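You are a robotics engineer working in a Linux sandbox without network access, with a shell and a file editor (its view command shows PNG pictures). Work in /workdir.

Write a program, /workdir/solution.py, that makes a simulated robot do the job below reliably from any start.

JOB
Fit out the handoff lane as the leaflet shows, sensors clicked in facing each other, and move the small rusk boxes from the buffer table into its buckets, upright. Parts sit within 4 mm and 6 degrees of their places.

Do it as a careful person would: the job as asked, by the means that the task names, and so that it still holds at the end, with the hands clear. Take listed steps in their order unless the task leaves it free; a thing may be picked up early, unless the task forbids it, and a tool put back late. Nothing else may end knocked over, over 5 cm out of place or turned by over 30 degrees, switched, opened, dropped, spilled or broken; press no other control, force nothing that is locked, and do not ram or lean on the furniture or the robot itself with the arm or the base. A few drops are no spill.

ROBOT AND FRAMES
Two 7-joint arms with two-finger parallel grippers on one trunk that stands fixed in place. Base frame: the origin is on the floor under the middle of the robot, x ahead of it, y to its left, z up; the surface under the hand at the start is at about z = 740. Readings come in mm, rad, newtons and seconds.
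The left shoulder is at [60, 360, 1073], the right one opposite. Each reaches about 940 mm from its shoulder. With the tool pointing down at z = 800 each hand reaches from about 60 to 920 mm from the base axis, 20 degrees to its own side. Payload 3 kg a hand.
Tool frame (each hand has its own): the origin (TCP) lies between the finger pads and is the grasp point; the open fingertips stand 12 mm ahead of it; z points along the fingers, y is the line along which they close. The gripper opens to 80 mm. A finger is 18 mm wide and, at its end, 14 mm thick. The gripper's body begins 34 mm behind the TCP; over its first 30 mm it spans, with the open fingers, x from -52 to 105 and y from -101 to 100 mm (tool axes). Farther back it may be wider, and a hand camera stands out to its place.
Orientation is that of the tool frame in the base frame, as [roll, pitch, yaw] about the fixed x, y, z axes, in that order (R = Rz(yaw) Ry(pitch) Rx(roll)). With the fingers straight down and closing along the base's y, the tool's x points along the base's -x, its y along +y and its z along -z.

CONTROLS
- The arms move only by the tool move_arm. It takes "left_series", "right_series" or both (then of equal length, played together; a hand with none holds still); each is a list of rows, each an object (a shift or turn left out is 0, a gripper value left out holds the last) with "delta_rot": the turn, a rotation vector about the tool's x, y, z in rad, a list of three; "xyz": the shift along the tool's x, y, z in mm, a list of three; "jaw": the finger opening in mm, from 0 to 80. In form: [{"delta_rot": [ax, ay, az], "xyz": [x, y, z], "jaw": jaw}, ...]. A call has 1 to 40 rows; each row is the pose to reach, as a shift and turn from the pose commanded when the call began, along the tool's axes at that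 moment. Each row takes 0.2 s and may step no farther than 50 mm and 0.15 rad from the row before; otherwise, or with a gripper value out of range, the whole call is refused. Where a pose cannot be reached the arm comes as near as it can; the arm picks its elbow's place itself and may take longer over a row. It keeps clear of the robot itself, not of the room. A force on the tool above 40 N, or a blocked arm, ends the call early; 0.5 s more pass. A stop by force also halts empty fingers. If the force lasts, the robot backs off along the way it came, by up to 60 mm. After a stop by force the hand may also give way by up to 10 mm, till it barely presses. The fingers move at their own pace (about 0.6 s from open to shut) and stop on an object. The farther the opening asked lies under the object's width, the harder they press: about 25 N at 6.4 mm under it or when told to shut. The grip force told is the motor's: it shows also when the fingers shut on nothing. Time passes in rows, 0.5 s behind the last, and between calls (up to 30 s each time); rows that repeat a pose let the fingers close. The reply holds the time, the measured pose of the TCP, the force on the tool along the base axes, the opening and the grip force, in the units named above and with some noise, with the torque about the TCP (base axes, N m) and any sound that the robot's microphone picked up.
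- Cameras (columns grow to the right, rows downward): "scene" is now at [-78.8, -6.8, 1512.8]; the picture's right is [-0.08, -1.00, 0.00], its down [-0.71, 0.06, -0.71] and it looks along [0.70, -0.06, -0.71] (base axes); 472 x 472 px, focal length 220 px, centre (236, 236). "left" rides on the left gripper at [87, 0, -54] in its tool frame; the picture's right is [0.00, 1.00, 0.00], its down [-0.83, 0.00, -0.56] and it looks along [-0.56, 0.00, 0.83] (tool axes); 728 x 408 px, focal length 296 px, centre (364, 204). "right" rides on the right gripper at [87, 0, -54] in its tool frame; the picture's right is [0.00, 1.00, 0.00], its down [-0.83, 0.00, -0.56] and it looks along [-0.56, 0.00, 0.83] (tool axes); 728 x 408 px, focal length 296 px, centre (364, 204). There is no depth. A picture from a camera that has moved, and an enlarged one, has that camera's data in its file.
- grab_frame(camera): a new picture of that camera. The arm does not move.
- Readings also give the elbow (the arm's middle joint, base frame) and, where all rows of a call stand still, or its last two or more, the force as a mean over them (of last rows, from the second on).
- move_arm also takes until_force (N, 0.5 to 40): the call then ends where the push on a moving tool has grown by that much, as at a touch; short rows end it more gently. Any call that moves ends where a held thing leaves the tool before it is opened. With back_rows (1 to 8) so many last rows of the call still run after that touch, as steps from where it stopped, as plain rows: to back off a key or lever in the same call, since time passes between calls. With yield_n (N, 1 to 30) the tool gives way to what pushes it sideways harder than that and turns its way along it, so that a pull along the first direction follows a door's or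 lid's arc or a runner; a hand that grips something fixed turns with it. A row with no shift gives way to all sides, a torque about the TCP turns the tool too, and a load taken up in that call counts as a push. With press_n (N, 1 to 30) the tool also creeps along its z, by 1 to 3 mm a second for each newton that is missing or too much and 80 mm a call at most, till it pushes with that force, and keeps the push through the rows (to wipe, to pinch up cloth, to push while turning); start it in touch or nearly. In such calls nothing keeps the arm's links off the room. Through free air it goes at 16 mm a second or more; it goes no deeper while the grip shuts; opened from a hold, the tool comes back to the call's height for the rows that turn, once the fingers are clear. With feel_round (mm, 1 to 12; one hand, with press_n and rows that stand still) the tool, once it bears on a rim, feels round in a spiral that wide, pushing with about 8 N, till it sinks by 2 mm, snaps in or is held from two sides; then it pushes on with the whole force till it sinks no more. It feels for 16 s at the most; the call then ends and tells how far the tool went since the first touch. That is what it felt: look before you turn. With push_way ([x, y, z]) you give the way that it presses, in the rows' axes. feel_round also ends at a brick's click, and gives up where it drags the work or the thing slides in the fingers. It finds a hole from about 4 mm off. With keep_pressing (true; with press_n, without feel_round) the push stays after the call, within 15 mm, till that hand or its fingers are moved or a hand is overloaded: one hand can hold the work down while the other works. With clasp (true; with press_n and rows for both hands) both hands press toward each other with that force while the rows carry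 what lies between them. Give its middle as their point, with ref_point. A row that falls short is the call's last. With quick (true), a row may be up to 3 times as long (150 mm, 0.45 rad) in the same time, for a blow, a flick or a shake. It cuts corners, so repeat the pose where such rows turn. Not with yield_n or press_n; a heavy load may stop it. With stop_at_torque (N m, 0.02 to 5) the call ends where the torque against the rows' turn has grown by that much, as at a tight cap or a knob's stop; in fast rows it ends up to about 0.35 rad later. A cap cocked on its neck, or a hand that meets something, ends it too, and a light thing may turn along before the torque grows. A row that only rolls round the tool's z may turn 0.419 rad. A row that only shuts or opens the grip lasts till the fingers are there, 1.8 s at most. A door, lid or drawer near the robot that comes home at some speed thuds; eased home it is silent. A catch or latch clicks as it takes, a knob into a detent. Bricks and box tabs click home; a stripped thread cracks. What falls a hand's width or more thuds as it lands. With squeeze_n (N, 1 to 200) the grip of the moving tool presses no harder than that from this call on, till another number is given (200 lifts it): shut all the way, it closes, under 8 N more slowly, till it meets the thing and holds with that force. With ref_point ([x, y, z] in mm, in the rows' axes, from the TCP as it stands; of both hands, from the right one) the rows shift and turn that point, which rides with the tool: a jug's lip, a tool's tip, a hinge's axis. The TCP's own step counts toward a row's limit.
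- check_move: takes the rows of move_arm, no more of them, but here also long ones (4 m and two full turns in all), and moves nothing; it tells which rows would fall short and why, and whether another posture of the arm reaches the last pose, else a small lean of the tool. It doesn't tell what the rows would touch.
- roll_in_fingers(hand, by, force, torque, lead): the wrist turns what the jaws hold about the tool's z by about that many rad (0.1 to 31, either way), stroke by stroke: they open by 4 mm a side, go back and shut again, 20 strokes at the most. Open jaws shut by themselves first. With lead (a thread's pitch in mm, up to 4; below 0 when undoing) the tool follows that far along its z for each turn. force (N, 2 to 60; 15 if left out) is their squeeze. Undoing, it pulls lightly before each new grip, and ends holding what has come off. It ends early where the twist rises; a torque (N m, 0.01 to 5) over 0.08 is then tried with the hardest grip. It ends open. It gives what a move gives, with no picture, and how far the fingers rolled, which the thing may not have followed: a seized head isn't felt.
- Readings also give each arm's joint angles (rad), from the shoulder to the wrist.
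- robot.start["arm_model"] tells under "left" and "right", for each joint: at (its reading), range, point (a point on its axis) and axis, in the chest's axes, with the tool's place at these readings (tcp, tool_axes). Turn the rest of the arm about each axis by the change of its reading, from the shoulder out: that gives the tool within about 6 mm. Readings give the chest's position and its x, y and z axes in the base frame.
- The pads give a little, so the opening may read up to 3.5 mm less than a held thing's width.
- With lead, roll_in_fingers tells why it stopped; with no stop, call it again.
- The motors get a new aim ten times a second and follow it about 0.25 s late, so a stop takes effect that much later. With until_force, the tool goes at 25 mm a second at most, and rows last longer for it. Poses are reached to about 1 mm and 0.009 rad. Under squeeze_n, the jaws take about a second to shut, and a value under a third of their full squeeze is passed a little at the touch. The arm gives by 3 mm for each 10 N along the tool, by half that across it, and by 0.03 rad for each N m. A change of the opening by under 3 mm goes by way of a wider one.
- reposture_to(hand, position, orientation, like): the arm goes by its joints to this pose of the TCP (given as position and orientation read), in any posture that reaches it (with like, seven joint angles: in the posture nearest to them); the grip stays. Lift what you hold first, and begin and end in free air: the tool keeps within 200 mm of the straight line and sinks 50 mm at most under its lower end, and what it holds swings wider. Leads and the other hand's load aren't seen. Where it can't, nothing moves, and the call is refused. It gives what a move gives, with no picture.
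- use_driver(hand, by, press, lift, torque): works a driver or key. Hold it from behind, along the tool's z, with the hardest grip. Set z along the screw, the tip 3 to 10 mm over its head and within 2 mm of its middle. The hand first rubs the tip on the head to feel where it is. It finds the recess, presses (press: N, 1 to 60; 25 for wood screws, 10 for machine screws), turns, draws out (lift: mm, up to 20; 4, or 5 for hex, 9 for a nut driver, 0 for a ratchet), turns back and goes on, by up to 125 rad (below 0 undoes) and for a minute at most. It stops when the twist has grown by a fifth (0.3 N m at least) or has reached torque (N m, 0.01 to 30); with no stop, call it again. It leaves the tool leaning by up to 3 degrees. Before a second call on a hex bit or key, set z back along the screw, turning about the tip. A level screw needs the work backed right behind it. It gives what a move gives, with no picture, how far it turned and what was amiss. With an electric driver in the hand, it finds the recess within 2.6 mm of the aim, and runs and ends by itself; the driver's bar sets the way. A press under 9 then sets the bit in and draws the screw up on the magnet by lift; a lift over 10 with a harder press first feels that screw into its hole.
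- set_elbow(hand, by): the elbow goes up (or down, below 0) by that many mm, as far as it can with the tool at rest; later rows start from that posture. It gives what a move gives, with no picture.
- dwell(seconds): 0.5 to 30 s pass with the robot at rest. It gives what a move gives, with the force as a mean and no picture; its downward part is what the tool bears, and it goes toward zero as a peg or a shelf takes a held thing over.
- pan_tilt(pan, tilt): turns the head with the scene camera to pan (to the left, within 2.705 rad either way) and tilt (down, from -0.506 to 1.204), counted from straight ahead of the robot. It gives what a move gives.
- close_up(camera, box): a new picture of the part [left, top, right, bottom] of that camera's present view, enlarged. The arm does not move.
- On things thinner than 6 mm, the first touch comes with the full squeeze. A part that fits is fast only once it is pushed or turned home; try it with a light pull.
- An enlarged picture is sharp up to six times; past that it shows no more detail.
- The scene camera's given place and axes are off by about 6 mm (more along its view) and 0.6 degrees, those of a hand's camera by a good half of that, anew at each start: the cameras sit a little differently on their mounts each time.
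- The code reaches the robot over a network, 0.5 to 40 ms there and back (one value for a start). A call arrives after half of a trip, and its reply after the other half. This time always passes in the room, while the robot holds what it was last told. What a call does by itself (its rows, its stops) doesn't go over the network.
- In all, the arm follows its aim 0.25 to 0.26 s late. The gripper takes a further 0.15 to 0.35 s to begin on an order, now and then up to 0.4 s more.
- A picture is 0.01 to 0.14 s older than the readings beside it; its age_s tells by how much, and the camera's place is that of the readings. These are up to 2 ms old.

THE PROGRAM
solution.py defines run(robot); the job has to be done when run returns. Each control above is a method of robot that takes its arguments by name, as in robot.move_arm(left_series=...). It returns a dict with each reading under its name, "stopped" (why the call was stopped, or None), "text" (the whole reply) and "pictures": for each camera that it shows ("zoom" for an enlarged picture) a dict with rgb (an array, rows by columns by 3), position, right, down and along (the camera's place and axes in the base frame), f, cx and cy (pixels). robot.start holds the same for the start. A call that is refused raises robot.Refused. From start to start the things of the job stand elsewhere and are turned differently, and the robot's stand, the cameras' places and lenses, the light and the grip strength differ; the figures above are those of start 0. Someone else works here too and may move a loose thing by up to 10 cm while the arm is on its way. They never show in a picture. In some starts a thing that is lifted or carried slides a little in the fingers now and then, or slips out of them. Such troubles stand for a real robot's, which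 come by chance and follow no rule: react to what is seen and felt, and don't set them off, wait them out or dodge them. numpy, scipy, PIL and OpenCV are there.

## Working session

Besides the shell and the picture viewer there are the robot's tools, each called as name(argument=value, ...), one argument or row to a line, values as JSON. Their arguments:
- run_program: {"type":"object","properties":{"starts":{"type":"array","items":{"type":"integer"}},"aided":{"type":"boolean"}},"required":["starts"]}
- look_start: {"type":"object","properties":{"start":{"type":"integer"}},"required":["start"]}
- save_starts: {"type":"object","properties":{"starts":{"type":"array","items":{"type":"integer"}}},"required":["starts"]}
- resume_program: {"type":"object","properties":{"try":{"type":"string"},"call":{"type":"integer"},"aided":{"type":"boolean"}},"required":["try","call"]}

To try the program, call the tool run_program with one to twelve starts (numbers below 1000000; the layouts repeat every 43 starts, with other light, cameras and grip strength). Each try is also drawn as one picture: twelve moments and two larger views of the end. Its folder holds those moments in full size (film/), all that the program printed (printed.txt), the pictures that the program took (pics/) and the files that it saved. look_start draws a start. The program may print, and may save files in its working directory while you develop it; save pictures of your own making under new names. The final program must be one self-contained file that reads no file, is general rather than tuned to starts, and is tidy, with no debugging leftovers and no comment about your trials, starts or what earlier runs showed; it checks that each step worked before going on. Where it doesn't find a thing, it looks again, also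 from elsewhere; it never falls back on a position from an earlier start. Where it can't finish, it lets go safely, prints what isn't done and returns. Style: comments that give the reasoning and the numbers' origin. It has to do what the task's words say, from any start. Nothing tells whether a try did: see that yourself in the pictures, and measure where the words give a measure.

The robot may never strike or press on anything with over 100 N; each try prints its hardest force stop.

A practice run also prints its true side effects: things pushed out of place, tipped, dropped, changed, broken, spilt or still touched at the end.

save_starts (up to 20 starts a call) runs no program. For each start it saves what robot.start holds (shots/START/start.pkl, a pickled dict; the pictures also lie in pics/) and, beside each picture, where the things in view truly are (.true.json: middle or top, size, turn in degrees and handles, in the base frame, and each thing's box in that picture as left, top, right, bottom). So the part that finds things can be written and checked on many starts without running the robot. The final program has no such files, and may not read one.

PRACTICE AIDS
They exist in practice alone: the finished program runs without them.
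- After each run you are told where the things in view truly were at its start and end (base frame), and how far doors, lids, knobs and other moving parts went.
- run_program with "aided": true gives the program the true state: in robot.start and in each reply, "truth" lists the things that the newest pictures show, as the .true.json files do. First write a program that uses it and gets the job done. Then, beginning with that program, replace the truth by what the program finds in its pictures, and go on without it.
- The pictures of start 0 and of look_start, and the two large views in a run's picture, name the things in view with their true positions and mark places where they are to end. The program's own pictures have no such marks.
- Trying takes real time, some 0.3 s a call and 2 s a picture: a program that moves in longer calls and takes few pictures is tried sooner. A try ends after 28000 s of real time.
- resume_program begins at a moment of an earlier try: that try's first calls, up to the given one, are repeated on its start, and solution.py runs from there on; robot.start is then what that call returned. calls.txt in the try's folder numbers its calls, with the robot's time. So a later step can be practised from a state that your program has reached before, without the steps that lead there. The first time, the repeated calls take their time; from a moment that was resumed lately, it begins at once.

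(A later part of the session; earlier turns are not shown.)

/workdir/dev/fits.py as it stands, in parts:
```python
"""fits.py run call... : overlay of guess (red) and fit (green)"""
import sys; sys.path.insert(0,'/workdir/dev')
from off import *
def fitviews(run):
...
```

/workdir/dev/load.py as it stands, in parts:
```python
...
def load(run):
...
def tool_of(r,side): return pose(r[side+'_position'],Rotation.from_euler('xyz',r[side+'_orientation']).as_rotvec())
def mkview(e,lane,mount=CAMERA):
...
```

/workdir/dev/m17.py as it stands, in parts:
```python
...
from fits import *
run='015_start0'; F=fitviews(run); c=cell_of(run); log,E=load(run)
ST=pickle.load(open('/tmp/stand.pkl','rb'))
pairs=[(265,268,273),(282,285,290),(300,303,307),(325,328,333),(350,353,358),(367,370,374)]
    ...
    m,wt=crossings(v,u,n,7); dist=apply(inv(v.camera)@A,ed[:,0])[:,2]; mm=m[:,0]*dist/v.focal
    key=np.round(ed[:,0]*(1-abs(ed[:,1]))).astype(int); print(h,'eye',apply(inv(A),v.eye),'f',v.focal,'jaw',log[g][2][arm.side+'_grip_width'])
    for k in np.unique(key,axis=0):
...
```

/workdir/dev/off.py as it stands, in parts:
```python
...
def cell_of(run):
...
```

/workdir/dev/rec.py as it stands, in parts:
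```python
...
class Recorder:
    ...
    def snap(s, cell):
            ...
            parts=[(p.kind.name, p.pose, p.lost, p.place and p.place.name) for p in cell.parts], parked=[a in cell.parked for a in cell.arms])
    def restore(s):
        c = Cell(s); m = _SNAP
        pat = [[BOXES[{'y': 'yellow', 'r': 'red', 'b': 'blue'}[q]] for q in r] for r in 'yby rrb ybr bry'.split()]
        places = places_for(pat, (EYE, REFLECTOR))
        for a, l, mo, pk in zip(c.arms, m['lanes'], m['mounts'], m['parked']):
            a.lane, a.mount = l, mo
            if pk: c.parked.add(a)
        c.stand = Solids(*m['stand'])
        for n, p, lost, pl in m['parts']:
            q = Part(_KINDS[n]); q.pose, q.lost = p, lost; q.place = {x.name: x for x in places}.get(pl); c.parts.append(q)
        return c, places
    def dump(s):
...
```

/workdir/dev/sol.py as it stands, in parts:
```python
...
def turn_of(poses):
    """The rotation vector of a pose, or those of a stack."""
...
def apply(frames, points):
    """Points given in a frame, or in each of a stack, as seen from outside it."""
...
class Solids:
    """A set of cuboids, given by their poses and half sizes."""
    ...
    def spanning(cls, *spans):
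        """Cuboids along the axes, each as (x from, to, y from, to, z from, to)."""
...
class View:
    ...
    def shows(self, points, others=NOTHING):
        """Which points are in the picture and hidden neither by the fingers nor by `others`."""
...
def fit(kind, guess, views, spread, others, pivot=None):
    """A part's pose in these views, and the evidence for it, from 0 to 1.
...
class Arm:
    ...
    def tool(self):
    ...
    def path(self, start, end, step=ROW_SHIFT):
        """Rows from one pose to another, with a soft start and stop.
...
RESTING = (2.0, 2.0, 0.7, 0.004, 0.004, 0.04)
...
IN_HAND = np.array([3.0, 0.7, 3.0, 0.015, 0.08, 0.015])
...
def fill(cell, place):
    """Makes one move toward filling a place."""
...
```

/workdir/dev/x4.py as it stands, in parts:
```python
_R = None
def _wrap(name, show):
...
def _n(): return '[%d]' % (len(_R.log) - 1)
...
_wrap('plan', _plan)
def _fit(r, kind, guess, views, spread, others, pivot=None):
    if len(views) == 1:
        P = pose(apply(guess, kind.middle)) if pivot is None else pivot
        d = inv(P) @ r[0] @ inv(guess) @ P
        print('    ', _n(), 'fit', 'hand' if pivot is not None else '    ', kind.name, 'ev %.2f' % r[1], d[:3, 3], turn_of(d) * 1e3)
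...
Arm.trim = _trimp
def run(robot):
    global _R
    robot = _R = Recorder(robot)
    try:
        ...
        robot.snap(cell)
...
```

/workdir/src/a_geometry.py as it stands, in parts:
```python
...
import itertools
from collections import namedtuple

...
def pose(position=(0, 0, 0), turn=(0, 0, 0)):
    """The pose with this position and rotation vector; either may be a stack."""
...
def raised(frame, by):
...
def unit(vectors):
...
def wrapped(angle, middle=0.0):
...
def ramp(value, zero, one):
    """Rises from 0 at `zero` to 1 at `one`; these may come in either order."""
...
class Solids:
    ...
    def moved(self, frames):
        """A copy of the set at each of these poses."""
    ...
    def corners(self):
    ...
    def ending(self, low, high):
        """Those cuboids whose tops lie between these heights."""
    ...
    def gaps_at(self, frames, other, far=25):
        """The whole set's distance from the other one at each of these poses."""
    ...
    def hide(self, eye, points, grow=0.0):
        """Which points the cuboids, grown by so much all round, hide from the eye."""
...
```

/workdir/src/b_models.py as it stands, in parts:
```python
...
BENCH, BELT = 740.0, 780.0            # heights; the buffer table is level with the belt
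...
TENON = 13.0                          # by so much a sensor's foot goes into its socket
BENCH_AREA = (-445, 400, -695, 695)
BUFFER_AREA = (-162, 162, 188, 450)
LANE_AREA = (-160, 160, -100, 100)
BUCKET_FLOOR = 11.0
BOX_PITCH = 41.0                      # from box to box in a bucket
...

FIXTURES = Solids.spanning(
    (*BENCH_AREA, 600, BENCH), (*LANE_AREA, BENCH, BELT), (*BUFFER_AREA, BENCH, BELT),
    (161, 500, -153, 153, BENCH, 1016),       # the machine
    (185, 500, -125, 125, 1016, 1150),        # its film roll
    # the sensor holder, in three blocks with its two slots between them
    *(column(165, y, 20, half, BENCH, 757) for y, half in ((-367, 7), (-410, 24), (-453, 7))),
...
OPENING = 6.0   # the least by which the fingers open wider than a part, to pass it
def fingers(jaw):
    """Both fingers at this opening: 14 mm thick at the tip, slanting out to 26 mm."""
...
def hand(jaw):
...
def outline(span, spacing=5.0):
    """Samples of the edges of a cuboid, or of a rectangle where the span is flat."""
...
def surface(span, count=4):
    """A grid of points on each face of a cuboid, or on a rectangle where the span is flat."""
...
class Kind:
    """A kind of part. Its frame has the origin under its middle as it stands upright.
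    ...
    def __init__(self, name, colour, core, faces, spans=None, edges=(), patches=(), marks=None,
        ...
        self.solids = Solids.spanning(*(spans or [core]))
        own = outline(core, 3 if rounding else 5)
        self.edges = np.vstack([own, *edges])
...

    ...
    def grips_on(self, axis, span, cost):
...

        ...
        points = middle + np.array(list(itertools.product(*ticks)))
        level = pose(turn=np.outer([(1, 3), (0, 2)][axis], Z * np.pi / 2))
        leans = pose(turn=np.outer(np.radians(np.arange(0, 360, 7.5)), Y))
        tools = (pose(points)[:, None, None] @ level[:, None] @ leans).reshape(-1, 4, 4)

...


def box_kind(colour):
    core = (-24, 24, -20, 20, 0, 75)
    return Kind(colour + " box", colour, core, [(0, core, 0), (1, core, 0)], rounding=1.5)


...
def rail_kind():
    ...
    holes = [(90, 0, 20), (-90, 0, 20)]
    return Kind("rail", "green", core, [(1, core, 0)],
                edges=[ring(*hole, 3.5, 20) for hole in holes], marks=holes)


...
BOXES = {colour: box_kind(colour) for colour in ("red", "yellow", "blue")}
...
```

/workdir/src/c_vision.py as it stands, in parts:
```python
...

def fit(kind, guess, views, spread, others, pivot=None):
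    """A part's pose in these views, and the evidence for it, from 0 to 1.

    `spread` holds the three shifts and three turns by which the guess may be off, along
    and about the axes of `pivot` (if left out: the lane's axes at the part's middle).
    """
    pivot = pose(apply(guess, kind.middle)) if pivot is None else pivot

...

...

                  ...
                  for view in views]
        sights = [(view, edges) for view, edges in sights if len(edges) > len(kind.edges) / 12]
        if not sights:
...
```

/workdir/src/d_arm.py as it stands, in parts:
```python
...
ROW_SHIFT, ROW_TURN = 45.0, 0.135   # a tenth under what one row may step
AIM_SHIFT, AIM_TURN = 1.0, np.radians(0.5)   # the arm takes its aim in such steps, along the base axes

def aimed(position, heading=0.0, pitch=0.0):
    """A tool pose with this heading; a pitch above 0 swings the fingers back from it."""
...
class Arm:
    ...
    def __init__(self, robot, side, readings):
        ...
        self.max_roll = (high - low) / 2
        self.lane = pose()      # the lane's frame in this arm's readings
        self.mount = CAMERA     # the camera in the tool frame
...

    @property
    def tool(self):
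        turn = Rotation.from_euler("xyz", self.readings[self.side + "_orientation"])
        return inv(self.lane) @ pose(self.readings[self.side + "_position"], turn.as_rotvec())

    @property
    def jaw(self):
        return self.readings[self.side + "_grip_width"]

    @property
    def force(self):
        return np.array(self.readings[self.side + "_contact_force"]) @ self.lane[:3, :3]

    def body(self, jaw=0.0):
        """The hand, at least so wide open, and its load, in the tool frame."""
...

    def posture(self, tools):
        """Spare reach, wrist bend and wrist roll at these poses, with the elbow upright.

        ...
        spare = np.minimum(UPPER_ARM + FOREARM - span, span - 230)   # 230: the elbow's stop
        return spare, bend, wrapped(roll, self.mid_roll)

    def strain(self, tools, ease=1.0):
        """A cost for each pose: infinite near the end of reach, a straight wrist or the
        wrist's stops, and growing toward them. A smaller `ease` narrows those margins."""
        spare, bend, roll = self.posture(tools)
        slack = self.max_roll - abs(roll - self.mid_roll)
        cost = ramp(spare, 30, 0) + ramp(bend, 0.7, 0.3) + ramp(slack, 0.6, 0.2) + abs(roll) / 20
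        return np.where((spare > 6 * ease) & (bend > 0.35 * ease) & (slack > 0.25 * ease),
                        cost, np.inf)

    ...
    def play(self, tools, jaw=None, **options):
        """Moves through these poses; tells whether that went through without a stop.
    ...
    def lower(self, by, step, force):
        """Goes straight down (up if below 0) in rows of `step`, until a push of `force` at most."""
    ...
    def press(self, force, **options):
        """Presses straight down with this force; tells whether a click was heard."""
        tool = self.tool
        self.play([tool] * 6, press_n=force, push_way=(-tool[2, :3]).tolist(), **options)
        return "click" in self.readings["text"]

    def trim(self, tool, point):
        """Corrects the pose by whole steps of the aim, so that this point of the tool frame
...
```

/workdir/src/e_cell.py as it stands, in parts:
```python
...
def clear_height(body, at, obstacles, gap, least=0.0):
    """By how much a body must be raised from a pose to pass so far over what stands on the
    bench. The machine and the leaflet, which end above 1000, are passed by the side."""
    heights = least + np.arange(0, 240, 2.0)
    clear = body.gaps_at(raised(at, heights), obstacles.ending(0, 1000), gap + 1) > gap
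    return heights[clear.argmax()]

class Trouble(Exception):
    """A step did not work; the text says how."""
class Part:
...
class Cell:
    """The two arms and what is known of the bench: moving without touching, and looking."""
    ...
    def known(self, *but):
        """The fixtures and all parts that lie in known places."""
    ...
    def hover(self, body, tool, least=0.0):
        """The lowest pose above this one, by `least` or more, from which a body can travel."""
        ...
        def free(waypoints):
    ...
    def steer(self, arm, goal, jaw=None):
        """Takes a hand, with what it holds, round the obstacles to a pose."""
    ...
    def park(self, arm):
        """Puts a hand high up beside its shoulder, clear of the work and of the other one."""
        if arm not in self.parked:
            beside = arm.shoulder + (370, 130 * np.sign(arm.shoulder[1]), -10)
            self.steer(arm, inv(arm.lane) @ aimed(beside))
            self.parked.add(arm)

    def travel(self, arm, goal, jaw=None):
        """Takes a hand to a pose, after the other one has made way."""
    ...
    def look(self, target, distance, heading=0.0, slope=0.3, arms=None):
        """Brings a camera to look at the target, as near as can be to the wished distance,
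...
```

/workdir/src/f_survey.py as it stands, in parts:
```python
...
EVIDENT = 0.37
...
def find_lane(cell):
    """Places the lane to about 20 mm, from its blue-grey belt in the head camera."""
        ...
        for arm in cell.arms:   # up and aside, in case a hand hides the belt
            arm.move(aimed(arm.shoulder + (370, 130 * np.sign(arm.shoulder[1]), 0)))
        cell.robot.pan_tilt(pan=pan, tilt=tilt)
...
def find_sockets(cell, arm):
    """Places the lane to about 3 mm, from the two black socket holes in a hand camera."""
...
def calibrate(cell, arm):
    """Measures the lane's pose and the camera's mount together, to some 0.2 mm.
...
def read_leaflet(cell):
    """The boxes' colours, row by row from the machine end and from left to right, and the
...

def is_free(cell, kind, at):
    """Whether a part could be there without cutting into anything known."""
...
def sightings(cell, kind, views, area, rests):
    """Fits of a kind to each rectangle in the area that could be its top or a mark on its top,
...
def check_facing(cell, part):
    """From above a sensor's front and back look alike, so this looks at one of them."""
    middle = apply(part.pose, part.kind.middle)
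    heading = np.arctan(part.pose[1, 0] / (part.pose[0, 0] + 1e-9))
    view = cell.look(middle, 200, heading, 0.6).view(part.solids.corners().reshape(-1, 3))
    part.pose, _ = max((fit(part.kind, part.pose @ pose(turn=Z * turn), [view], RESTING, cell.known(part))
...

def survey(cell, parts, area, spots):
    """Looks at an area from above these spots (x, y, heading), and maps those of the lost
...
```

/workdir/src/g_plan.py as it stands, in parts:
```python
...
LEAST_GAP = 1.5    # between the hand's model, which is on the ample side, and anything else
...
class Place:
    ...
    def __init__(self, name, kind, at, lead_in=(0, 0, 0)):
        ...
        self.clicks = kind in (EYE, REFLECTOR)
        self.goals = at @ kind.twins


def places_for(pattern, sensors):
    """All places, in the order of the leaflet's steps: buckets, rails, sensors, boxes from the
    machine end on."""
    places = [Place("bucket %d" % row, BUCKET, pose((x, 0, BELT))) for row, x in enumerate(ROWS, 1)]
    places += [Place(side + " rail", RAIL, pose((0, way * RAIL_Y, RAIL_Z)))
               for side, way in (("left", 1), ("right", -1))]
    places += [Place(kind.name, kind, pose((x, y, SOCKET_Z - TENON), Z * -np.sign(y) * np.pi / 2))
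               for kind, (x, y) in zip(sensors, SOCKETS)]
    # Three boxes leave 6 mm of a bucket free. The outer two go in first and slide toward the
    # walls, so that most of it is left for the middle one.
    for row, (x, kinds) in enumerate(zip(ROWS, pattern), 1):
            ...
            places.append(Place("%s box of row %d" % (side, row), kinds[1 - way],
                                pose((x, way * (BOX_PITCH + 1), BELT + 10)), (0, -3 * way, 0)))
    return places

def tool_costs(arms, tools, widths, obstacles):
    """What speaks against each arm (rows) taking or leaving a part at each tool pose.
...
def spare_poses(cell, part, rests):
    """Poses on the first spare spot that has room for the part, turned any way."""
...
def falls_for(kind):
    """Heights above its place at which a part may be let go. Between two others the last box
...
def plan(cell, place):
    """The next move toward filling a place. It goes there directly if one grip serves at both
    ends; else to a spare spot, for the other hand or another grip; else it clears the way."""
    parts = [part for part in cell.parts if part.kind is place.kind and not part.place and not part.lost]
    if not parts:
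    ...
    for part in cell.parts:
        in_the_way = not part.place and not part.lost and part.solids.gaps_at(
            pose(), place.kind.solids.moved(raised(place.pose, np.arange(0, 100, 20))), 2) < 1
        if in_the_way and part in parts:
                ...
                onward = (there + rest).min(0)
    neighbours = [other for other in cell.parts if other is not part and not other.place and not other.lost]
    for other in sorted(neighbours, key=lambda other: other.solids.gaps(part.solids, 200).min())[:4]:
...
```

View /tmp/m1.png

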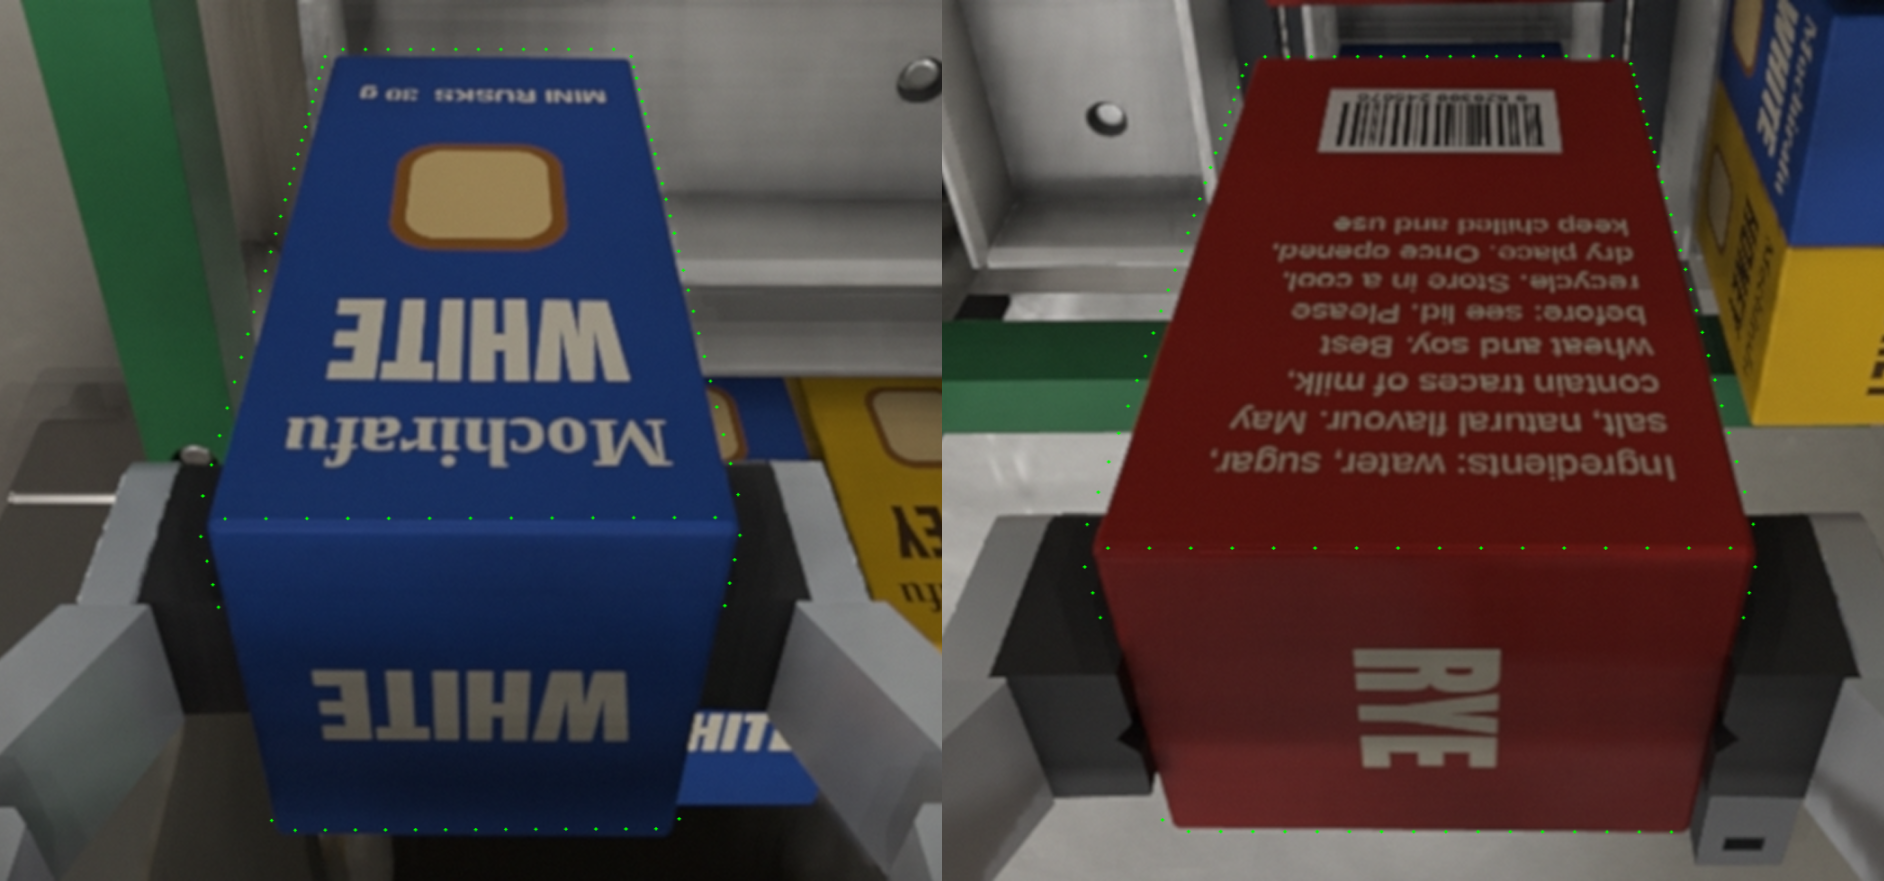

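```bash
cd /workdir && cat > dev/m12.py <<'EOF'
import sys; sys.path.insert(0,'/workdir/dev')
from fits import *
run='015_start0'; F=fitviews(run); c=cell_of(run); log,E=load(run)
ST=pickle.load(open('/tmp/stand.pkl','rb'))
def mk(o,r,top,sq=None,by=0):
    k=Kind.__new__(Kind); k.__dict__.update(o.__dict__); h=np.array([24,20.]);
    if sq is not None: h[sq]-=by/2
    core=(-h[0],h[0],-h[1],h[1],0,top); k.edges=outline(core,3); k.solids=Solids.spanning(core); k.radii=np.full(len(k.edges),r); k.paint=[(o.paint[0][0],surface(core))]
    return k
pairs=[(265,268,273),(282,285,290),(300,303,307),(325,328,333),(350,353,358),(367,370,374)]
for r,top,use in [(0,75,1),(.6,75,1),(.6,75.5,1),(1,75.5,1),(.6,75.5,.7)]:
    R=[];S=[]
    for (a,g,h),tp in zip(pairs,ST):
        call,kind,guess,at,ev,src=[f for f in F if f[0]==h][0]; v=mkview(*src); arm=c.arms[src[0]['side']=='right']
        ih=inv(v.tool)@guess; ax=np.argmax(abs(ih[1,:3])); jaw=np.mean([log[i][2][arm.side+'_grip_width'] for i in range(g,h)])
        tg=inv(arm.lane)@tool_of(log[g][2],arm.side)
        v0=mkview(*[f for f in F if f[0]==a][0][5]); s,ev0=fit(mk(kind,r,top),tg@ih,[v0],RESTING,FIXTURES)
        at,ev=fit(mk(kind,r,top,ax,use*((48,40)[ax]-jaw)),guess,[v],IN_HAND,FIXTURES,v.tool); m=inv(v.tool)@at
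        P=[(0,0,0),(0,0,75)]
        R.append(np.r_[(apply(m,P)-apply(inv(tg)@tp,P))[:,[0,2]].ravel(),ev]); S.append(np.r_[(apply(inv(tg)@s,P)-apply(inv(tg)@tp,P))[0],ev0])
    print(r,top,use,'\n hand foot x',np.array(R)[:,0],'top x',np.array(R)[:,2],'mean',np.mean(R,0),'\n stand x',np.array(S)[:,0],np.mean(S,0))
print([[log[i][2][s+'_grip_width'] for i in range(g,h)] for (a,g,h),s in zip(pairs,['left']*3+['right']+['left']*2)])
EOF
python dev/m12.py; python dev/mont.py /tmp/m1.png 2 1.2 1 runs/003_start0/pics/018_zoom.png runs/003_start0/pics/019_zoom.png
```

```text
0 75 1 
 hand foot x [-0.85 -0.69  1.53 -1.34 -0.98 -0.49] top x [-0.58 -0.14 -0.6  -0.54 -0.3  -0.17] mean [-0.47  0.27 -0.39  0.31  0.88] 
 stand x [-0.72 -0.69 -1.27 -1.79 -0.73 -1.45] [-1.11  0.05  0.97  0.81]
0.6 75 1 
 hand foot x [-0.03  0.08  2.43 -0.67 -0.34  0.16] top x [-0.26  0.73  0.29  0.2   0.41  0.58] mean [ 0.27 -0.38  0.32 -0.32  0.88] 
 stand x [-0.55 -0.51 -0.93 -1.24 -0.55 -0.94] [-0.79  0.07  0.38  0.82]
0.6 75.5 1 
 hand foot x [-0.12 -0.22  2.83 -0.91 -0.58 -0.06] top x [-0.32  1.06  0.49  0.11  0.31  0.56] mean [0.16 0.1  0.37 0.17 0.85] 
 stand x [-0.4  -0.36 -0.71 -1.17 -0.36 -0.89] [-0.65  0.07  0.69  0.82]
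1 75.5 1 
 hand foot x [ 0.61  0.24  3.39 -0.47 -0.13  0.4 ] top x [0.33 1.22 1.03 0.6  0.81 1.06] mean [ 0.67 -0.3   0.84 -0.23  0.83] 
 stand x [-0.28 -0.18 -0.45 -0.75 -0.09 -0.47] [-0.37  0.08  0.3   0.82]
0.6 75.5 0.7 
 hand foot x [-0.55 -0.55  1.63 -0.95 -0.46 -0.09] top x [-0.24  0.37 -0.37 -0.71 -0.87 -0.18] mean [-0.16  0.41 -0.33  0.45  0.88] 
 stand x [-0.4  -0.36 -0.71 -1.17 -0.36 -0.89] [-0.65  0.07  0.69  0.82]
[[39.2, 39.2, 39.2, 39.2, 39.2], [38.8, 38.8, 38.8, 38.8, 38.8], [38.9, 38.9, 38.9, 38.6], [39.0, 39.0, 39.0, 39.0, 39.0], [38.9, 38.9, 38.9, 38.9, 38.9], [46.8, 46.8, 46.8, 46.8]]
```

View /tmp/m1.png

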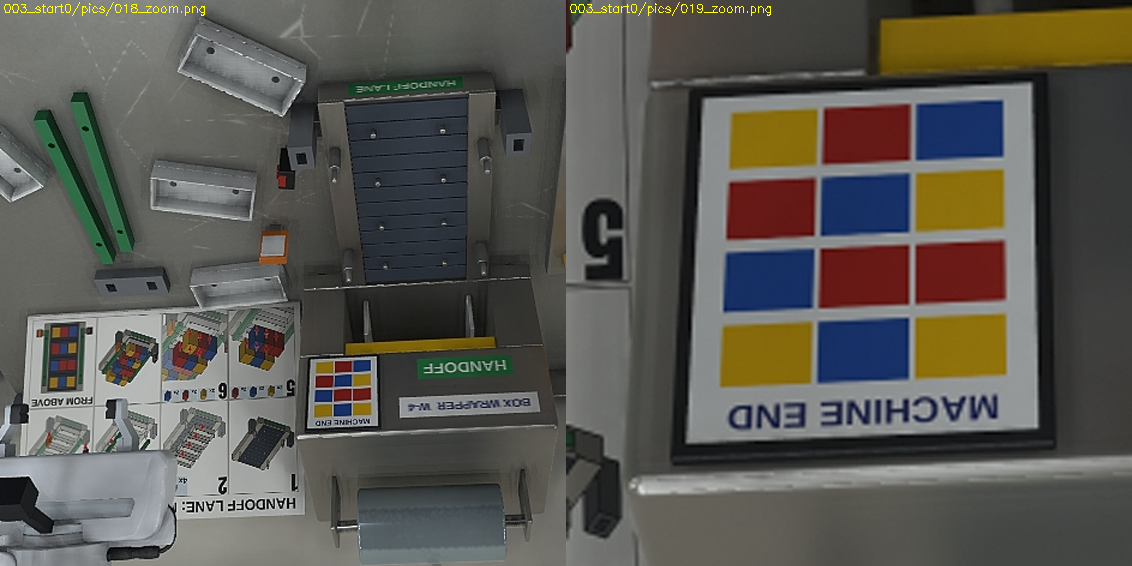

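```bash
cd /workdir && python - <<'EOF'
s=open('src/b_models.py').read()
s=s.replace("rounding=1.5)","rounding=0.6)")
s=s.replace("outline(core, 3 if rounding else 5)","outline(core, 3 if rounding > 1 else 5)")
open('src/b_models.py','w').write(s)
s=open('src/c_vision.py').read()
s=s.replace("def fit(kind, guess, views, spread, others, pivot=None):","def fit(kind, guess, views, spread, others, pivot=None, scale=1.0):")
s=s.replace('''at the part's middle).
''','''at the part's middle).
    `scale` tells how far the part is squeezed along each of its axes.
''')
s=s.replace("[(view, edges) for view, edges in sights if","[(view, edges * scale) for view, edges in sights if")
open('src/c_vision.py','w').write(s)
EOF
python dev/build.py; cat > dev/m18.py <<'EOF'
import sys; sys.path.insert(0,'/workdir/dev')
from fits import *
for run,L in (('013_start0',[(152,155,159),(175,178,182),(193,196,201)]),('015_start0',[(192,195,198),(208,211,215),(225,228,233),(246,249,253)])):
    F=fitviews(run); c=cell_of(run); log,E=load(run)
    for a,g,h in L:
        call,kind,guess,at,ev,src=[f for f in F if f[0]==h][0]; v=mkview(*src); arm=c.arms[src[0]['side']=='right']
        ih=inv(v.tool)@guess; tg=inv(arm.lane)@tool_of(log[g][2],arm.side); jaw=log[g][2][arm.side+'_grip_width']
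        v0=mkview(*[f for f in F if f[0]==a][0][5]); s,e0=fit(kind,tg@ih,[v0],np.array(RESTING)*(1,1,.2,1,1,1),FIXTURES); ih=inv(tg)@s
        across=abs(ih[1,:3]).round(); w=2*kind.core.halves[0]@across
        for sc in (1.0,1+across*(min(jaw/w,1)-1)):
            at,ev=fit(kind,v.tool@ih,[v],IN_HAND,FIXTURES,v.tool,sc); m=inv(v.tool)@at
            print(h,kind.name,jaw,'ev %.2f %.2f'%(e0,ev),'foot',m[:3,3]-ih[:3,3],turn_of(m@inv(ih))*1e3)
EOF
python dev/m18.py
```

```text
159 rail 15.2 ev 0.79 0.73 foot [-0.46 -0.23 -0.58] [ 0.29 -5.23 -3.2 ]
159 rail 15.2 ev 0.79 0.65 foot [ 1.01 -0.28 -1.55] [ 0.3  15.74 -1.91]
182 rail 15.5 ev 0.81 0.71 foot [ 0.08  0.11 -0.16] [-0.07  5.01  0.83]
182 rail 15.5 ev 0.81 0.72 foot [ 0.91  0.02 -0.91] [ 0.08 16.33  2.33]
201 eye 29.7 ev 0.86 0.82 foot [ 0.43  0.22 -0.36] [-0.53 -2.55  0.04]
201 eye 29.7 ev 0.86 0.81 foot [ 0.56  0.25 -0.71] [ -0.92 -10.2    0.77]
198 rail 15.3 ev 0.73 0.69 foot [ 2.22  0.46 -0.75] [-0.29 28.6   0.2 ]
198 rail 15.3 ev 0.73 0.60 foot [ 3.41  0.1  -0.52] [-0.1  53.59  4.94]
215 rail 15.8 ev 0.77 0.70 foot [ 0.15 -0.35  0.03] [0.17 7.2  1.58]
215 rail 15.8 ev 0.77 0.72 foot [ 0.36 -0.35 -0.41] [ 0.18 10.34  1.86]
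233 eye 29.6 ev 0.86 0.78 foot [-0.19  0.73 -0.7 ] [ 0.5  -7.53  2.16]
233 eye 29.6 ev 0.86 0.74 foot [ 0.    0.77 -1.02] [  0.52 -16.61   2.51]
253 reflector 15.1 ev 0.70 0.72 foot [-0.31  0.28 -0.56] [ -3.88 -33.72   3.02]
253 reflector 15.1 ev 0.70 0.72 foot [-0.31  0.28 -0.56] [ -3.88 -33.72   3.02]
```

```bash
cd /workdir && python - <<'EOF'
def edit(path,*pairs):
    s=open(path).read()
    for a,b in pairs:
        assert a in s,(path,a)
        s=s.replace(a,b)
    open(path,'w').write(s)
edit('src/b_models.py',
('''FIXTURES = Solids.spanning(
    (*BENCH_AREA, 600, BENCH), (*LANE_AREA, BENCH, BELT), (*BUFFER_AREA, BENCH, BELT),
    (161, 500, -153, 153, BENCH, 1016),       # the machine
    (185, 500, -125, 125, 1016, 1150),        # its film roll
''','''MACHINE = Solids.spanning((161, 500, -153, 153, BENCH, 1016), (185, 500, -125, 125, 1016, 1150))
FIXTURES = MACHINE + Solids.spanning(
    (*BENCH_AREA, 600, BENCH), (*LANE_AREA, BENCH, BELT), (*BUFFER_AREA, BENCH, BELT),
'''),
('''        level = pose(turn=np.outer([(1, 3), (0, 2)][axis], Z * np.pi / 2))
''','''        level = pose(turn=np.multiply([(Z, -Z), (0 * Z, 2 * Z), (X, -X)][axis], np.pi / 2))
'''),
('''[(1, core, 0)],
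                edges''','''[(1, core, 0), (2, core, 0)],
                edges'''))
edit('src/d_arm.py',
('''AIM_SHIFT, AIM_TURN =''','''LINK = Solids(pose(), (55, 55, 55))   # holds a piece of the forearm
AIM_SHIFT, AIM_TURN ='''),
('''        self.lane = pose()      #''','''        # The idle hand waits high up beside its shoulder, and the other arm keeps out of there.
        self.waiting = aimed(self.shoulder + (370, 130 * np.sign(self.shoulder[1]), -10))
        self.others_room = Solids(pose(self.waiting[:3, 3] * (1, -1, 1) + 150 * Z), (130, 150, 200))
        self.lane = pose()      #'''),
('''"""Spare reach, wrist bend and wrist roll at these poses, with the elbow upright.''','''"""Spare reach, wrist bend, wrist roll and points on the forearm (in the base frame) at
        these poses, with the elbow upright.'''),
('''        return spare, bend, wrapped(roll, self.mid_roll)
''','''        links = self.shoulder + wrist - np.multiply.outer((0, 100, 200), forearm)
        return spare, bend, wrapped(roll, self.mid_roll), links
'''),
('''        wrist's stops, and growing toward them. A smaller `ease` narrows those margins."""
        spare, bend, roll = self.posture(tools)
''','''        wrist's stops, and growing toward them; infinite too where the forearm would come near
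        the machine or the other hand. A smaller `ease` narrows those margins."""
        spare, bend, roll, links = self.posture(tools)
        room = LINK.gaps_at(pose(links), MACHINE.moved(self.lane) + self.others_room).min(0)
'''),
('''        return np.where((spare > 6 * ease) & (bend > 0.35 * ease) & (slack > 0.25 * ease),
                        cost, np.inf)''','''        margin = np.minimum.reduce([spare / 6, bend / 0.35, slack / 0.25, room / 15])
        return np.where(margin > ease, cost, np.inf)'''),
('''"""Presses straight down with this force; tells whether a click was heard."""''','''"""Presses straight down with this force."""'''),
('''        return "click" in self.readings["text"]
''',''))
edit('src/e_cell.py',
("obstacles.ending(0, 1000)","obstacles.ending(0, 1005)"),("end above 1000,","end above 1005,"),
('''        """Puts a hand high up beside its shoulder, clear of the work and of the other one."""
        if arm not in self.parked:
            beside = arm.shoulder + (370, 130 * np.sign(arm.shoulder[1]), -10)
            self.steer(arm, inv(arm.lane) @ aimed(beside))
''','''        if arm not in self.parked:
            self.steer(arm, inv(arm.lane) @ arm.waiting)
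'''),
('''    @property
    def solids(self):
        return self.kind.solids.moved(self.pose)
''','''    @property
    def solids(self):
        return self.kind.solids.moved(self.pose)

    @property
    def middle(self):
        return apply(self.pose, self.kind.middle)

    @property
    def loose(self):
        return not self.lost and not self.place and self.in_hand is None
'''))
edit('src/f_survey.py',
("            arm.move(aimed(arm.shoulder + (370, 130 * np.sign(arm.shoulder[1]), 0)))","            arm.move(arm.waiting)"),
('''    middle = apply(part.pose, part.kind.middle)
    heading''','''    heading'''),("cell.look(middle, 200","cell.look(part.middle, 200"))
s=open('src/f_survey.py').read()
s=s[:s.index("def survey(")]+'''def review(cell, views, parts):
    """Measures anew those of these parts that the views show well. One that is no longer there
    counts as lost, and one that has left its place as loose."""
    for part in parts:
        if part.lost:
            continue
        others, points = cell.known(part), apply(part.pose, part.kind.paint[0][1])
        showing = [view for view in views if view.shows(points, others)[
            ~part.solids.hide(view.eye, points, -0.4)].mean() > (0.35 if part.place else 0.5)]
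        if showing:
            at, evidence = fit(part.kind, part.pose, showing, RESTING, others)
            if evidence < EVIDENT:
                part.lost, part.place = True, None
            elif not (part.place and part.place.holds(at)):
                part.pose, part.place = at, None


def survey(cell, parts, area, spots):
    """Looks at an area from above these spots (x, y, heading), and maps those of the parts that
    are lost and lie there: upright ones first, then those on their sides."""
    views = [cell.look((x, y, 800), 270, heading).view() for x, y, heading in spots]
    review(cell, views, [part for part in cell.parts if not part.lost and within(part.middle, area)])
    for part in parts:
        if part.lost and part.pose is not None:   # it may only have been hard to see
            at, evidence = fit(part.kind, part.pose, views, 2 * np.array(RESTING), cell.known())
            if evidence > EVIDENT and is_free(cell, part.kind, at):
                part.pose, part.lost = at, False
    found = []
    for sides, kind in itertools.product((slice(1), slice(1, None)), dict.fromkeys(part.kind for part in parts)):
        wanted = [part for part in parts if part.kind is kind and part.lost]
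        for at, evidence in sightings(cell, kind, views, area, kind.rests[sides]) if wanted else ():
            if wanted and evidence > EVIDENT and is_free(cell, kind, at):
                found.append(wanted.pop())
                found[-1].pose, found[-1].lost = at, False
    for part in found:
        if len(part.kind.twins) == 1:
            check_facing(cell, part)


def map_parts(cell):
    """Finds the lane's parts on the bench beside it and the boxes on the buffer table."""
    boxes = [part for part in cell.parts if part.kind in BOXES.values()]
    fittings = [part for part in cell.parts if part not in boxes]
    for parts, area, spots in (
            (fittings, (-330, 260, -660, 30), ((80, -230, 0), (100, -480, 0), (-180, -470, 0), (-200, -150, 0))),
            (boxes, BUFFER_AREA, ((-80, 320, 0), (80, 320, 0), (0, 320, -1.5)))):
        for turn in (0, 0.9, -0.9):
            if any(part.lost for part in parts):
                survey(cell, parts, area, [(x, y, heading + turn) for x, y, heading in spots])


def search(cell, x, y):
    """Looks round a point, from three sides, for parts that were moved or have fallen."""
    side = 1.2 * np.copysign(1, y)
    survey(cell, cell.parts, (x - 160, x + 160, y - 160, y + 160), [(x, y, 0), (x, y, -side), (x, y, side / 2)])
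'''
s=s.replace('''def is_free(''','''def within(point, area):
    return area[0] < point[0] < area[1] and area[2] < point[1] < area[3]


def is_free(''')
open('src/f_survey.py','w').write(s)
edit('src/g_plan.py',
('''        self.goals = at @ kind.twins
''','''        self.goals = at @ kind.twins

    def nearest_goal(self, at):
        return self.goals[norm(turn_of(inv(self.goals) @ at), axis=1).argmin()]

    def holds(self, at):
        """Whether a part at this pose is in place: within three quarters of the job's 4 mm and
        6 degrees, which leaves the rest for the error of measuring."""
        off = inv(self.nearest_goal(at)) @ at
        return (norm(apply(off, self.kind.middle) - self.kind.middle) < 3
                and norm(turn_of(off)) < np.radians(4.5))
'''),
('''    # Three boxes leave 6 mm of a bucket free. The outer two go in first and slide toward the
    # walls, so that most of it is left for the middle one.''','''    # Three boxes leave 3 mm of a bucket free. The outer two go in first and slide up to the
    # walls, so that all of it is left for the middle one.'''),
("pose((x, way * (BOX_PITCH + 1), BELT + 10)), (0, -3 * way, 0)","pose((x, way * 41.5, BELT + BUCKET_FLOOR)), (0, -2 * way, 0)"),
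("if part.kind is place.kind and not part.place and not part.lost]","if part.kind is place.kind and part.loose]"),
("in_the_way = not part.place and not part.lost and part.solids","in_the_way = part.loose and part.solids"),
("np.arange(0, 100, 20))), 2) < 1","np.arange(0, 100, 20))), 2) < 0"),
("if other is not part and not other.place and not other.lost]","if other is not part and other.loose]"))
EOF
cat > src/h_handle.py <<'EOF'


# ------------------------------------------------------------------ taking and setting

TOUCH = 5.0   # a push that tells a touch: ten times the force reading's noise
GIVE = 0.5    # mm by which arm and pads together give for each newton
# How far a part may have slid in the fingers, in the tool frame; the pads keep it from
# shifting across them and from turning about any other axis than their own.
IN_HAND = np.array([3.0, 0.7, 3.0, 0.015, 0.08, 0.015])
# Where a part is tried again after it met a rim: by the play of a box between two others.
RETRIES = 1.5 * np.array([0 * X, Y, -Y, X, -X])


def best_opening(cell, part, tool, width):
    """The opening that leaves the fingers as far from the part as from its neighbours."""
    jaws = np.minimum(width + np.arange(OPENING, 26, 2), 80)
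    room = [min(hand(jaw).gaps_at(tool, cell.known(part)), (jaw - width) / 2) for jaw in jaws]
    return jaws[np.argmax(room)], max(room)


def take(cell, move):
    """Looks at a part from just above, as it may have been moved, then grips and lifts it."""
    arm, part = move.arm, move.part
    grip, width = part.kind.grips[move.grip], part.kind.widths[move.grip]
    tool = part.pose @ grip
    cell.travel(arm, cell.hover(hand(80), tool, 55), jaw=80)
    near = [other for other in cell.parts if other.loose and other.solids.gaps(hand(80).moved(tool), 90).min() < 90]
    review(cell, [arm.view()], near)
    if any(other.lost for other in near):
        raise Trouble("a part is not where it was")
    tool = part.pose @ grip
    jaw, room = best_opening(cell, part, tool, width)
    if room < LEAST_GAP / 2:
        raise Trouble("no room for the fingers at the %s" % part.kind.name)
    arm.move(raised(tool, clear_height(hand(80), tool, cell.known(), 6, least=30)), jaw, settle=2)
    if not arm.lower(arm.tool[2, 3] - tool[2, 3], 4, TOUCH):
        part.lost = True
        raise Trouble("the fingers met something on the way to the %s" % part.kind.name)
    arm.grip(0)
    if not max(width - 5, 1) < arm.jaw < width + 2.5:   # the pads give by up to 3.5 mm
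        arm.grip(jaw)
        part.lost = True
        raise Trouble("the fingers did not close on the %s" % part.kind.name)
    arm.load, arm.held_at, part.in_hand = part, arm.jaw, inv(arm.tool) @ part.pose
    if not arm.lower(-20, 5, 3 * TOUCH):
        raise Trouble("the %s does not come up" % part.kind.name)


def still_held(arm):
    return arm.jaw > max(arm.held_at - 3, 1)


def measure_load(cell, arm):
    """Measures how the part sits in the fingers."""
    part, kind, tool = arm.load, arm.load.kind, arm.tool
    view = arm.view(kind.solids.moved(tool @ part.in_hand).corners().reshape(-1, 3))
    # A carton gives under the pads: while held it is only as wide as their opening.
    across = abs(part.in_hand[1, :3]).round() * (kind in BOXES.values())
    scale = 1 + across * (arm.jaw / (2 * kind.core.halves[0]) - 1)
    fits = [fit(kind, tool @ part.in_hand, [view], IN_HAND * (wider, 1, wider, 1, wider, 1), cell.known(),
                tool, scale) for wider in (1, 3)]
    at, evidence = fits[int(fits[1][1] > fits[0][1] + 0.05)]
    if evidence < EVIDENT or not still_held(arm):
        raise Trouble("the %s is not in the fingers as it was" % kind.name)
    part.in_hand = inv(tool) @ at


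def height_over(arm, goal):
    return (arm.tool @ arm.load.in_hand)[2, 3] - goal[2, 3]


def least_fall(cell, arm, goal):
    """How far above the goal the load must be let go, as it now sits in the fingers."""
    falls = np.arange(max(falls_for(arm.load.kind)) + 1)
    tools = raised(goal, falls) @ inv(arm.load.in_hand)
    gaps = hand(arm.held_at + OPENING).gaps_at(tools, cell.known(), LEAST_GAP)
    if gaps.max() < 0 or np.isinf(arm.strain(tools[:1], ease=0.4)[0]):
        raise Trouble("the %s has slid too far in the fingers" % arm.load.kind.name)
    return falls[np.argmax(gaps >= gaps.max() - 0.5)]


def line_up(cell, arm, goal, offset):
    """Brings the load over a pose, measures it there, and lines it up at this offset, so low
    that it would just clear the rims if it were 5 mm off. Returns where it is to be let go."""
    part = arm.load
    ample = Solids(part.kind.solids.poses, part.kind.solids.halves + (5, 5, 0))
    entry = pose(offset) @ raised(goal, clear_height(ample, goal, cell.known(), 1.5))
    cell.travel(arm, cell.hover(arm.body(), entry @ inv(part.in_hand)))
    measure_load(cell, arm)
    end = raised(goal, least_fall(cell, arm, goal))
    if not arm.move(entry @ inv(part.in_hand), settle=2):
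        raise Trouble("the %s arm stopped: %s" % (arm.side, arm.readings["stopped"]))
    arm.trim(entry @ inv(part.in_hand), part.in_hand[:3, 3])
    return end


def click_in(arm, goal):
    """Presses a sensor home, harder each time, until a light pull no longer lifts it."""
    for force in (10, 20, 30):
        arm.press(force)
        arm.lower(-GIVE * force - 4, 0.6, 3)
        if height_over(arm, goal) < 2:
            break


def let_go(cell, arm):
    """Opens the fingers and takes them straight up."""
    part, tool = arm.load, arm.tool
    part.pose = tool @ part.in_hand
    jaw, _ = best_opening(cell, part, tool, arm.held_at)
    arm.grip(jaw)
    arm.load = part.in_hand = None
    arm.lower(-12, 3, 3 * TOUCH)
    arm.move(cell.hover(hand(80), tool, 55))
    arm.move(arm.tool, jaw=80, settle=2)


def set_down(cell, arm, goal, place=None):
    """Brings the part in the hand to a pose, under a force guard, and lets go."""
    kind = arm.load.kind
    lead_in = place.lead_in if place else np.zeros(3)
    on_pins = place is not None and kind not in BOXES.values()
    for retry in RETRIES:
        end = line_up(cell, arm, goal, lead_in + retry)
        # Slowly over the rim and at the end, as a stop takes effect 0.25 s late. Under the rim
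        # it slides home, and by a quarter more, so that a box is sure to reach its wall.
        height = height_over(arm, end)
        depths = np.r_[np.arange(1.5, min(height - 1, 7), 1.5), np.arange(9, height - 2, 3.5),
                       height + np.array([-1, 0, 1])]
        slides = np.outer(ramp(depths, 8, 20), 1.25 * lead_in)
        arm.play(pose(-slides - np.outer(depths, Z)) @ arm.tool, until_force=2 * TOUCH)
        if not still_held(arm):
            raise Trouble("the %s has slipped out" % kind.name)
        if on_pins and height_over(arm, end) > 1.5:
            arm.press(2 * TOUCH, feel_round=3)
        if place and place.clicks and height_over(arm, end) < TENON / 2:
            click_in(arm, goal)
        if height_over(arm, end) < 2.5:
            return let_go(cell, arm)
        arm.lower(height_over(arm, end) - height - 2 * TOUCH * GIVE, 3, 4 * TOUCH)
    raise Trouble("the %s does not go in" % kind.name)


def check(cell, arm, part, goal):
    """Looks at a part that was just let go."""
    at, evidence = fit(part.kind, goal, [arm.view()], (1.5, 1.5, 1.5, 0.015, 0.015, 0.02), cell.known(part))
    if evidence < EVIDENT:
        part.lost = True
        raise Trouble("the %s is not where it was let go" % part.kind.name)
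    part.pose = at


def empty_hand(cell, arm):
    """After a setback: puts the load on a spare spot by feel, or notes where it fell."""
    part = arm.load
    if still_held(arm):
        up = (arm.tool @ part.in_hand)[2, :3]
        rest = max(part.kind.rests, key=lambda rest: rest[2, :3] @ up)
        tools = spare_poses(cell, part, [rest]) @ inv(part.in_hand)
        costs = tool_costs([arm], tools, np.full(len(tools), arm.held_at), cell.known())[0]
        tool = tools[costs.argmin()]
        cell.travel(arm, cell.hover(arm.body(), tool))
        arm.lower(arm.tool[2, 3] - tool[2, 3] + 15, 3, TOUCH)
        let_go(cell, arm)
    else:
        part.pose = arm.tool @ part.in_hand
        arm.load = part.in_hand = None
    part.lost = True
EOF
cat > src/i_job.py <<'EOF'


# ----------------------------------------------------------------------------- the job

def is_filled(cell, place):
    """Whether a part is known to fill the place. A loose one that sits in it is taken to,
    unless it is an outer box that leaves the middle one too little room."""
    for part in cell.parts:
        if (part.loose and part.kind is place.kind and place.holds(part.pose)
                and (part.pose - place.pose)[:3, 3] @ unit(place.lead_in) < 1.3):
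            part.place, part.pose = place, place.nearest_goal(part.pose)
    return any(part.place is place for part in cell.parts)


def advance(cell, place):
    """Makes one move toward filling a place."""
    move = plan(cell, place)
    take(cell, move)
    set_down(cell, move.arm, move.goal, place if place.holds(move.goal) else None)
    check(cell, move.arm, move.part, move.goal)


def recover(cell):
    """Empties the hands after a setback and looks for the parts that went astray."""
    for arm in cell.arms:
        if arm.load:
            empty_hand(cell, arm)
    for part in cell.parts:
        if part.lost and part.pose is not None:
            search(cell, *part.middle[:2])


def inspect(cell):
    """Looks over the lane from both sides and measures all that is in it again."""
    views = [cell.look((x, 0, 830), 230, heading).view()
             for x, heading in ((-70, 0), (60, 0), (0, 1.4), (0, -1.4))]
    review(cell, views, cell.parts)


def prepare(cell):
    """Finds the lane, reads the leaflet and maps the parts; returns the places to fill."""
    find_lane(cell)
    for arm in cell.arms:
        find_sockets(cell, arm)
        calibrate(cell, arm)
    places = places_for(*read_leaflet(cell))
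    cell.parts = [Part(place.kind) for place in places]
    map_parts(cell)
    return places


def work(cell, places):
    """Fills the first open place, again and again, until an inspection finds none open."""
    tries = Counter()
    inspected = False
    while True:
        place = next((place for place in places if not is_filled(cell, place)), None)
        if place is None and inspected:
            return
        tries[place] += 1
        if tries[place] > 5:
            raise Trouble("too many setbacks")
        try:
            inspected = False
            if place is None:
                inspect(cell)
                inspected = True
            else:
                advance(cell, place)
        except Trouble as trouble:
            print("Setback:", trouble)
            recover(cell)


def run(robot):
    cell, places = Cell(robot), None
    try:
        places = prepare(cell)
        work(cell, places)
    except (Trouble, robot.Refused) as trouble:
        print("Giving up:", trouble)
    for arm in cell.arms:
        try:
            if arm.load:
                empty_hand(cell, arm)
            cell.park(arm)
        except (Trouble, robot.Refused) as trouble:
            print("The %s hand is not clear: %s" % (arm.side, trouble))
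    undone = [place.name for place in places if not is_filled(cell, place)] if places else ["all of it"]
    print("Not done: " + ", ".join(undone) if undone else "The lane is fitted out and filled.")
EOF
sed -i 's/from collections import namedtuple/from collections import Counter, namedtuple/' src/a_geometry.py
python - <<'EOF'
s=open('/workdir/dev/x4.py').read()
s=s.replace("def _fit(r, kind, guess, views, spread, others, pivot=None):\n    if len(views) == 1:","def _fit(r, kind, guess, views, spread, others, pivot=None, scale=1.0):\n    if len(views) == 1 or _ALL[0]:")
s=s.replace("_R = None","_R = None; _ALL = [False]")
s=s[:s.index("def run(robot):")]+'''_run, _prepare, _review, _search = run, prepare, review, search
def prepare(cell):
    places = _R.restore(cell) if _SNAP else _prepare(cell)
    _R.snap(cell); print(_n(), 'prepared; lane', cell.left.lane[:2, 3], 'lost', [p.kind.name for p in cell.parts if p.lost]); _R.cell = cell
    return places
def review(cell, views, parts):
    _ALL[0] = True; _review(cell, views, parts); _ALL[0] = False
def search(cell, x, y):
    lost = [p for p in cell.parts if p.lost]; _R.snap(cell)
    print(_n(), '?? search', round(x), round(y), [p.kind.name for p in lost]); _search(cell, x, y)
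    for p in cell.parts:
        if p in lost or p.lost: print('   ', _n(), '??', p.kind.name, 'LOST' if p.lost else (p.middle, np.degrees(turn_of(p.pose))))
def run(robot):
    global _R
    robot = _R = Recorder(robot)
    try:
        _run(robot)
    except Exception:
        _tb.print_exc()
    robot.dump()
'''
open('/workdir/dev/x4.py','w').write(s)
s=open('/workdir/dev/rec.py').read()
s=s.replace("    def restore(s):\n        c = Cell(s); m = _SNAP","    def restore(s, c):\n        m = _SNAP").replace("return c, places","return places")
open('/workdir/dev/rec.py','w').write(s)
EOF
python dev/build.py dev/rec.py dev/x4.py && time python dev/off.py 0 011_start0 011_start1 011_start2 011_start3 012_start4 012_start5 012_start6 012_start7 012_start9 012_start10 012_start11
```

```text
011_start0 [665.   1.]
011_start1 [665. 100.]
011_start2 [665. -50.]
  eye                  r            cost 9.0 w 22 at [  1. -12.  51.] lean 37 head -122>180 gaps 3.0 9.0 fall 0  0.3s
  right box of row 4   l            cost 7.2 w 48 at [  0. -20.  72.] lean 8 head -87>-90 gaps 2.0 5.0 fall 0  0.9s
011_start3 [666.  50.]
012_start4 [715.   0.]
012_start5 [715.  50.]
  eye                  r            cost 8.8 w 22 at [  1. -12.  51.] lean 60 head -122>180 gaps 7.2 10.2 fall 0  0.4s
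012_start6 [665.   0.]
  middle box of row 1  l            cost 7.1 w 40 at [14.  0. 75.] lean 8 head -179>-0 gaps 6.4 -13.1 fall 0  2.4s
012_start7 [765. 100.]
  bucket 1             r STAGE bucket cost 6.4 w 57 at [ 0.  0. 23.] lean 7 head -21>90 gaps 10.9 9.9 fall 0  1.4s
  middle box of row 1  l            cost 7.3 w 40 at [14.  0. 75.] lean 15 head -3>-0 gaps 17.5 -13.9 fall 0  0.9s
012_start9 [665.   0.]
012_start10 [715. -50.]
012_start11 [ 665. -100.]
real	2m56.510s
user	2m43.052s
sys	0m12.821s
```

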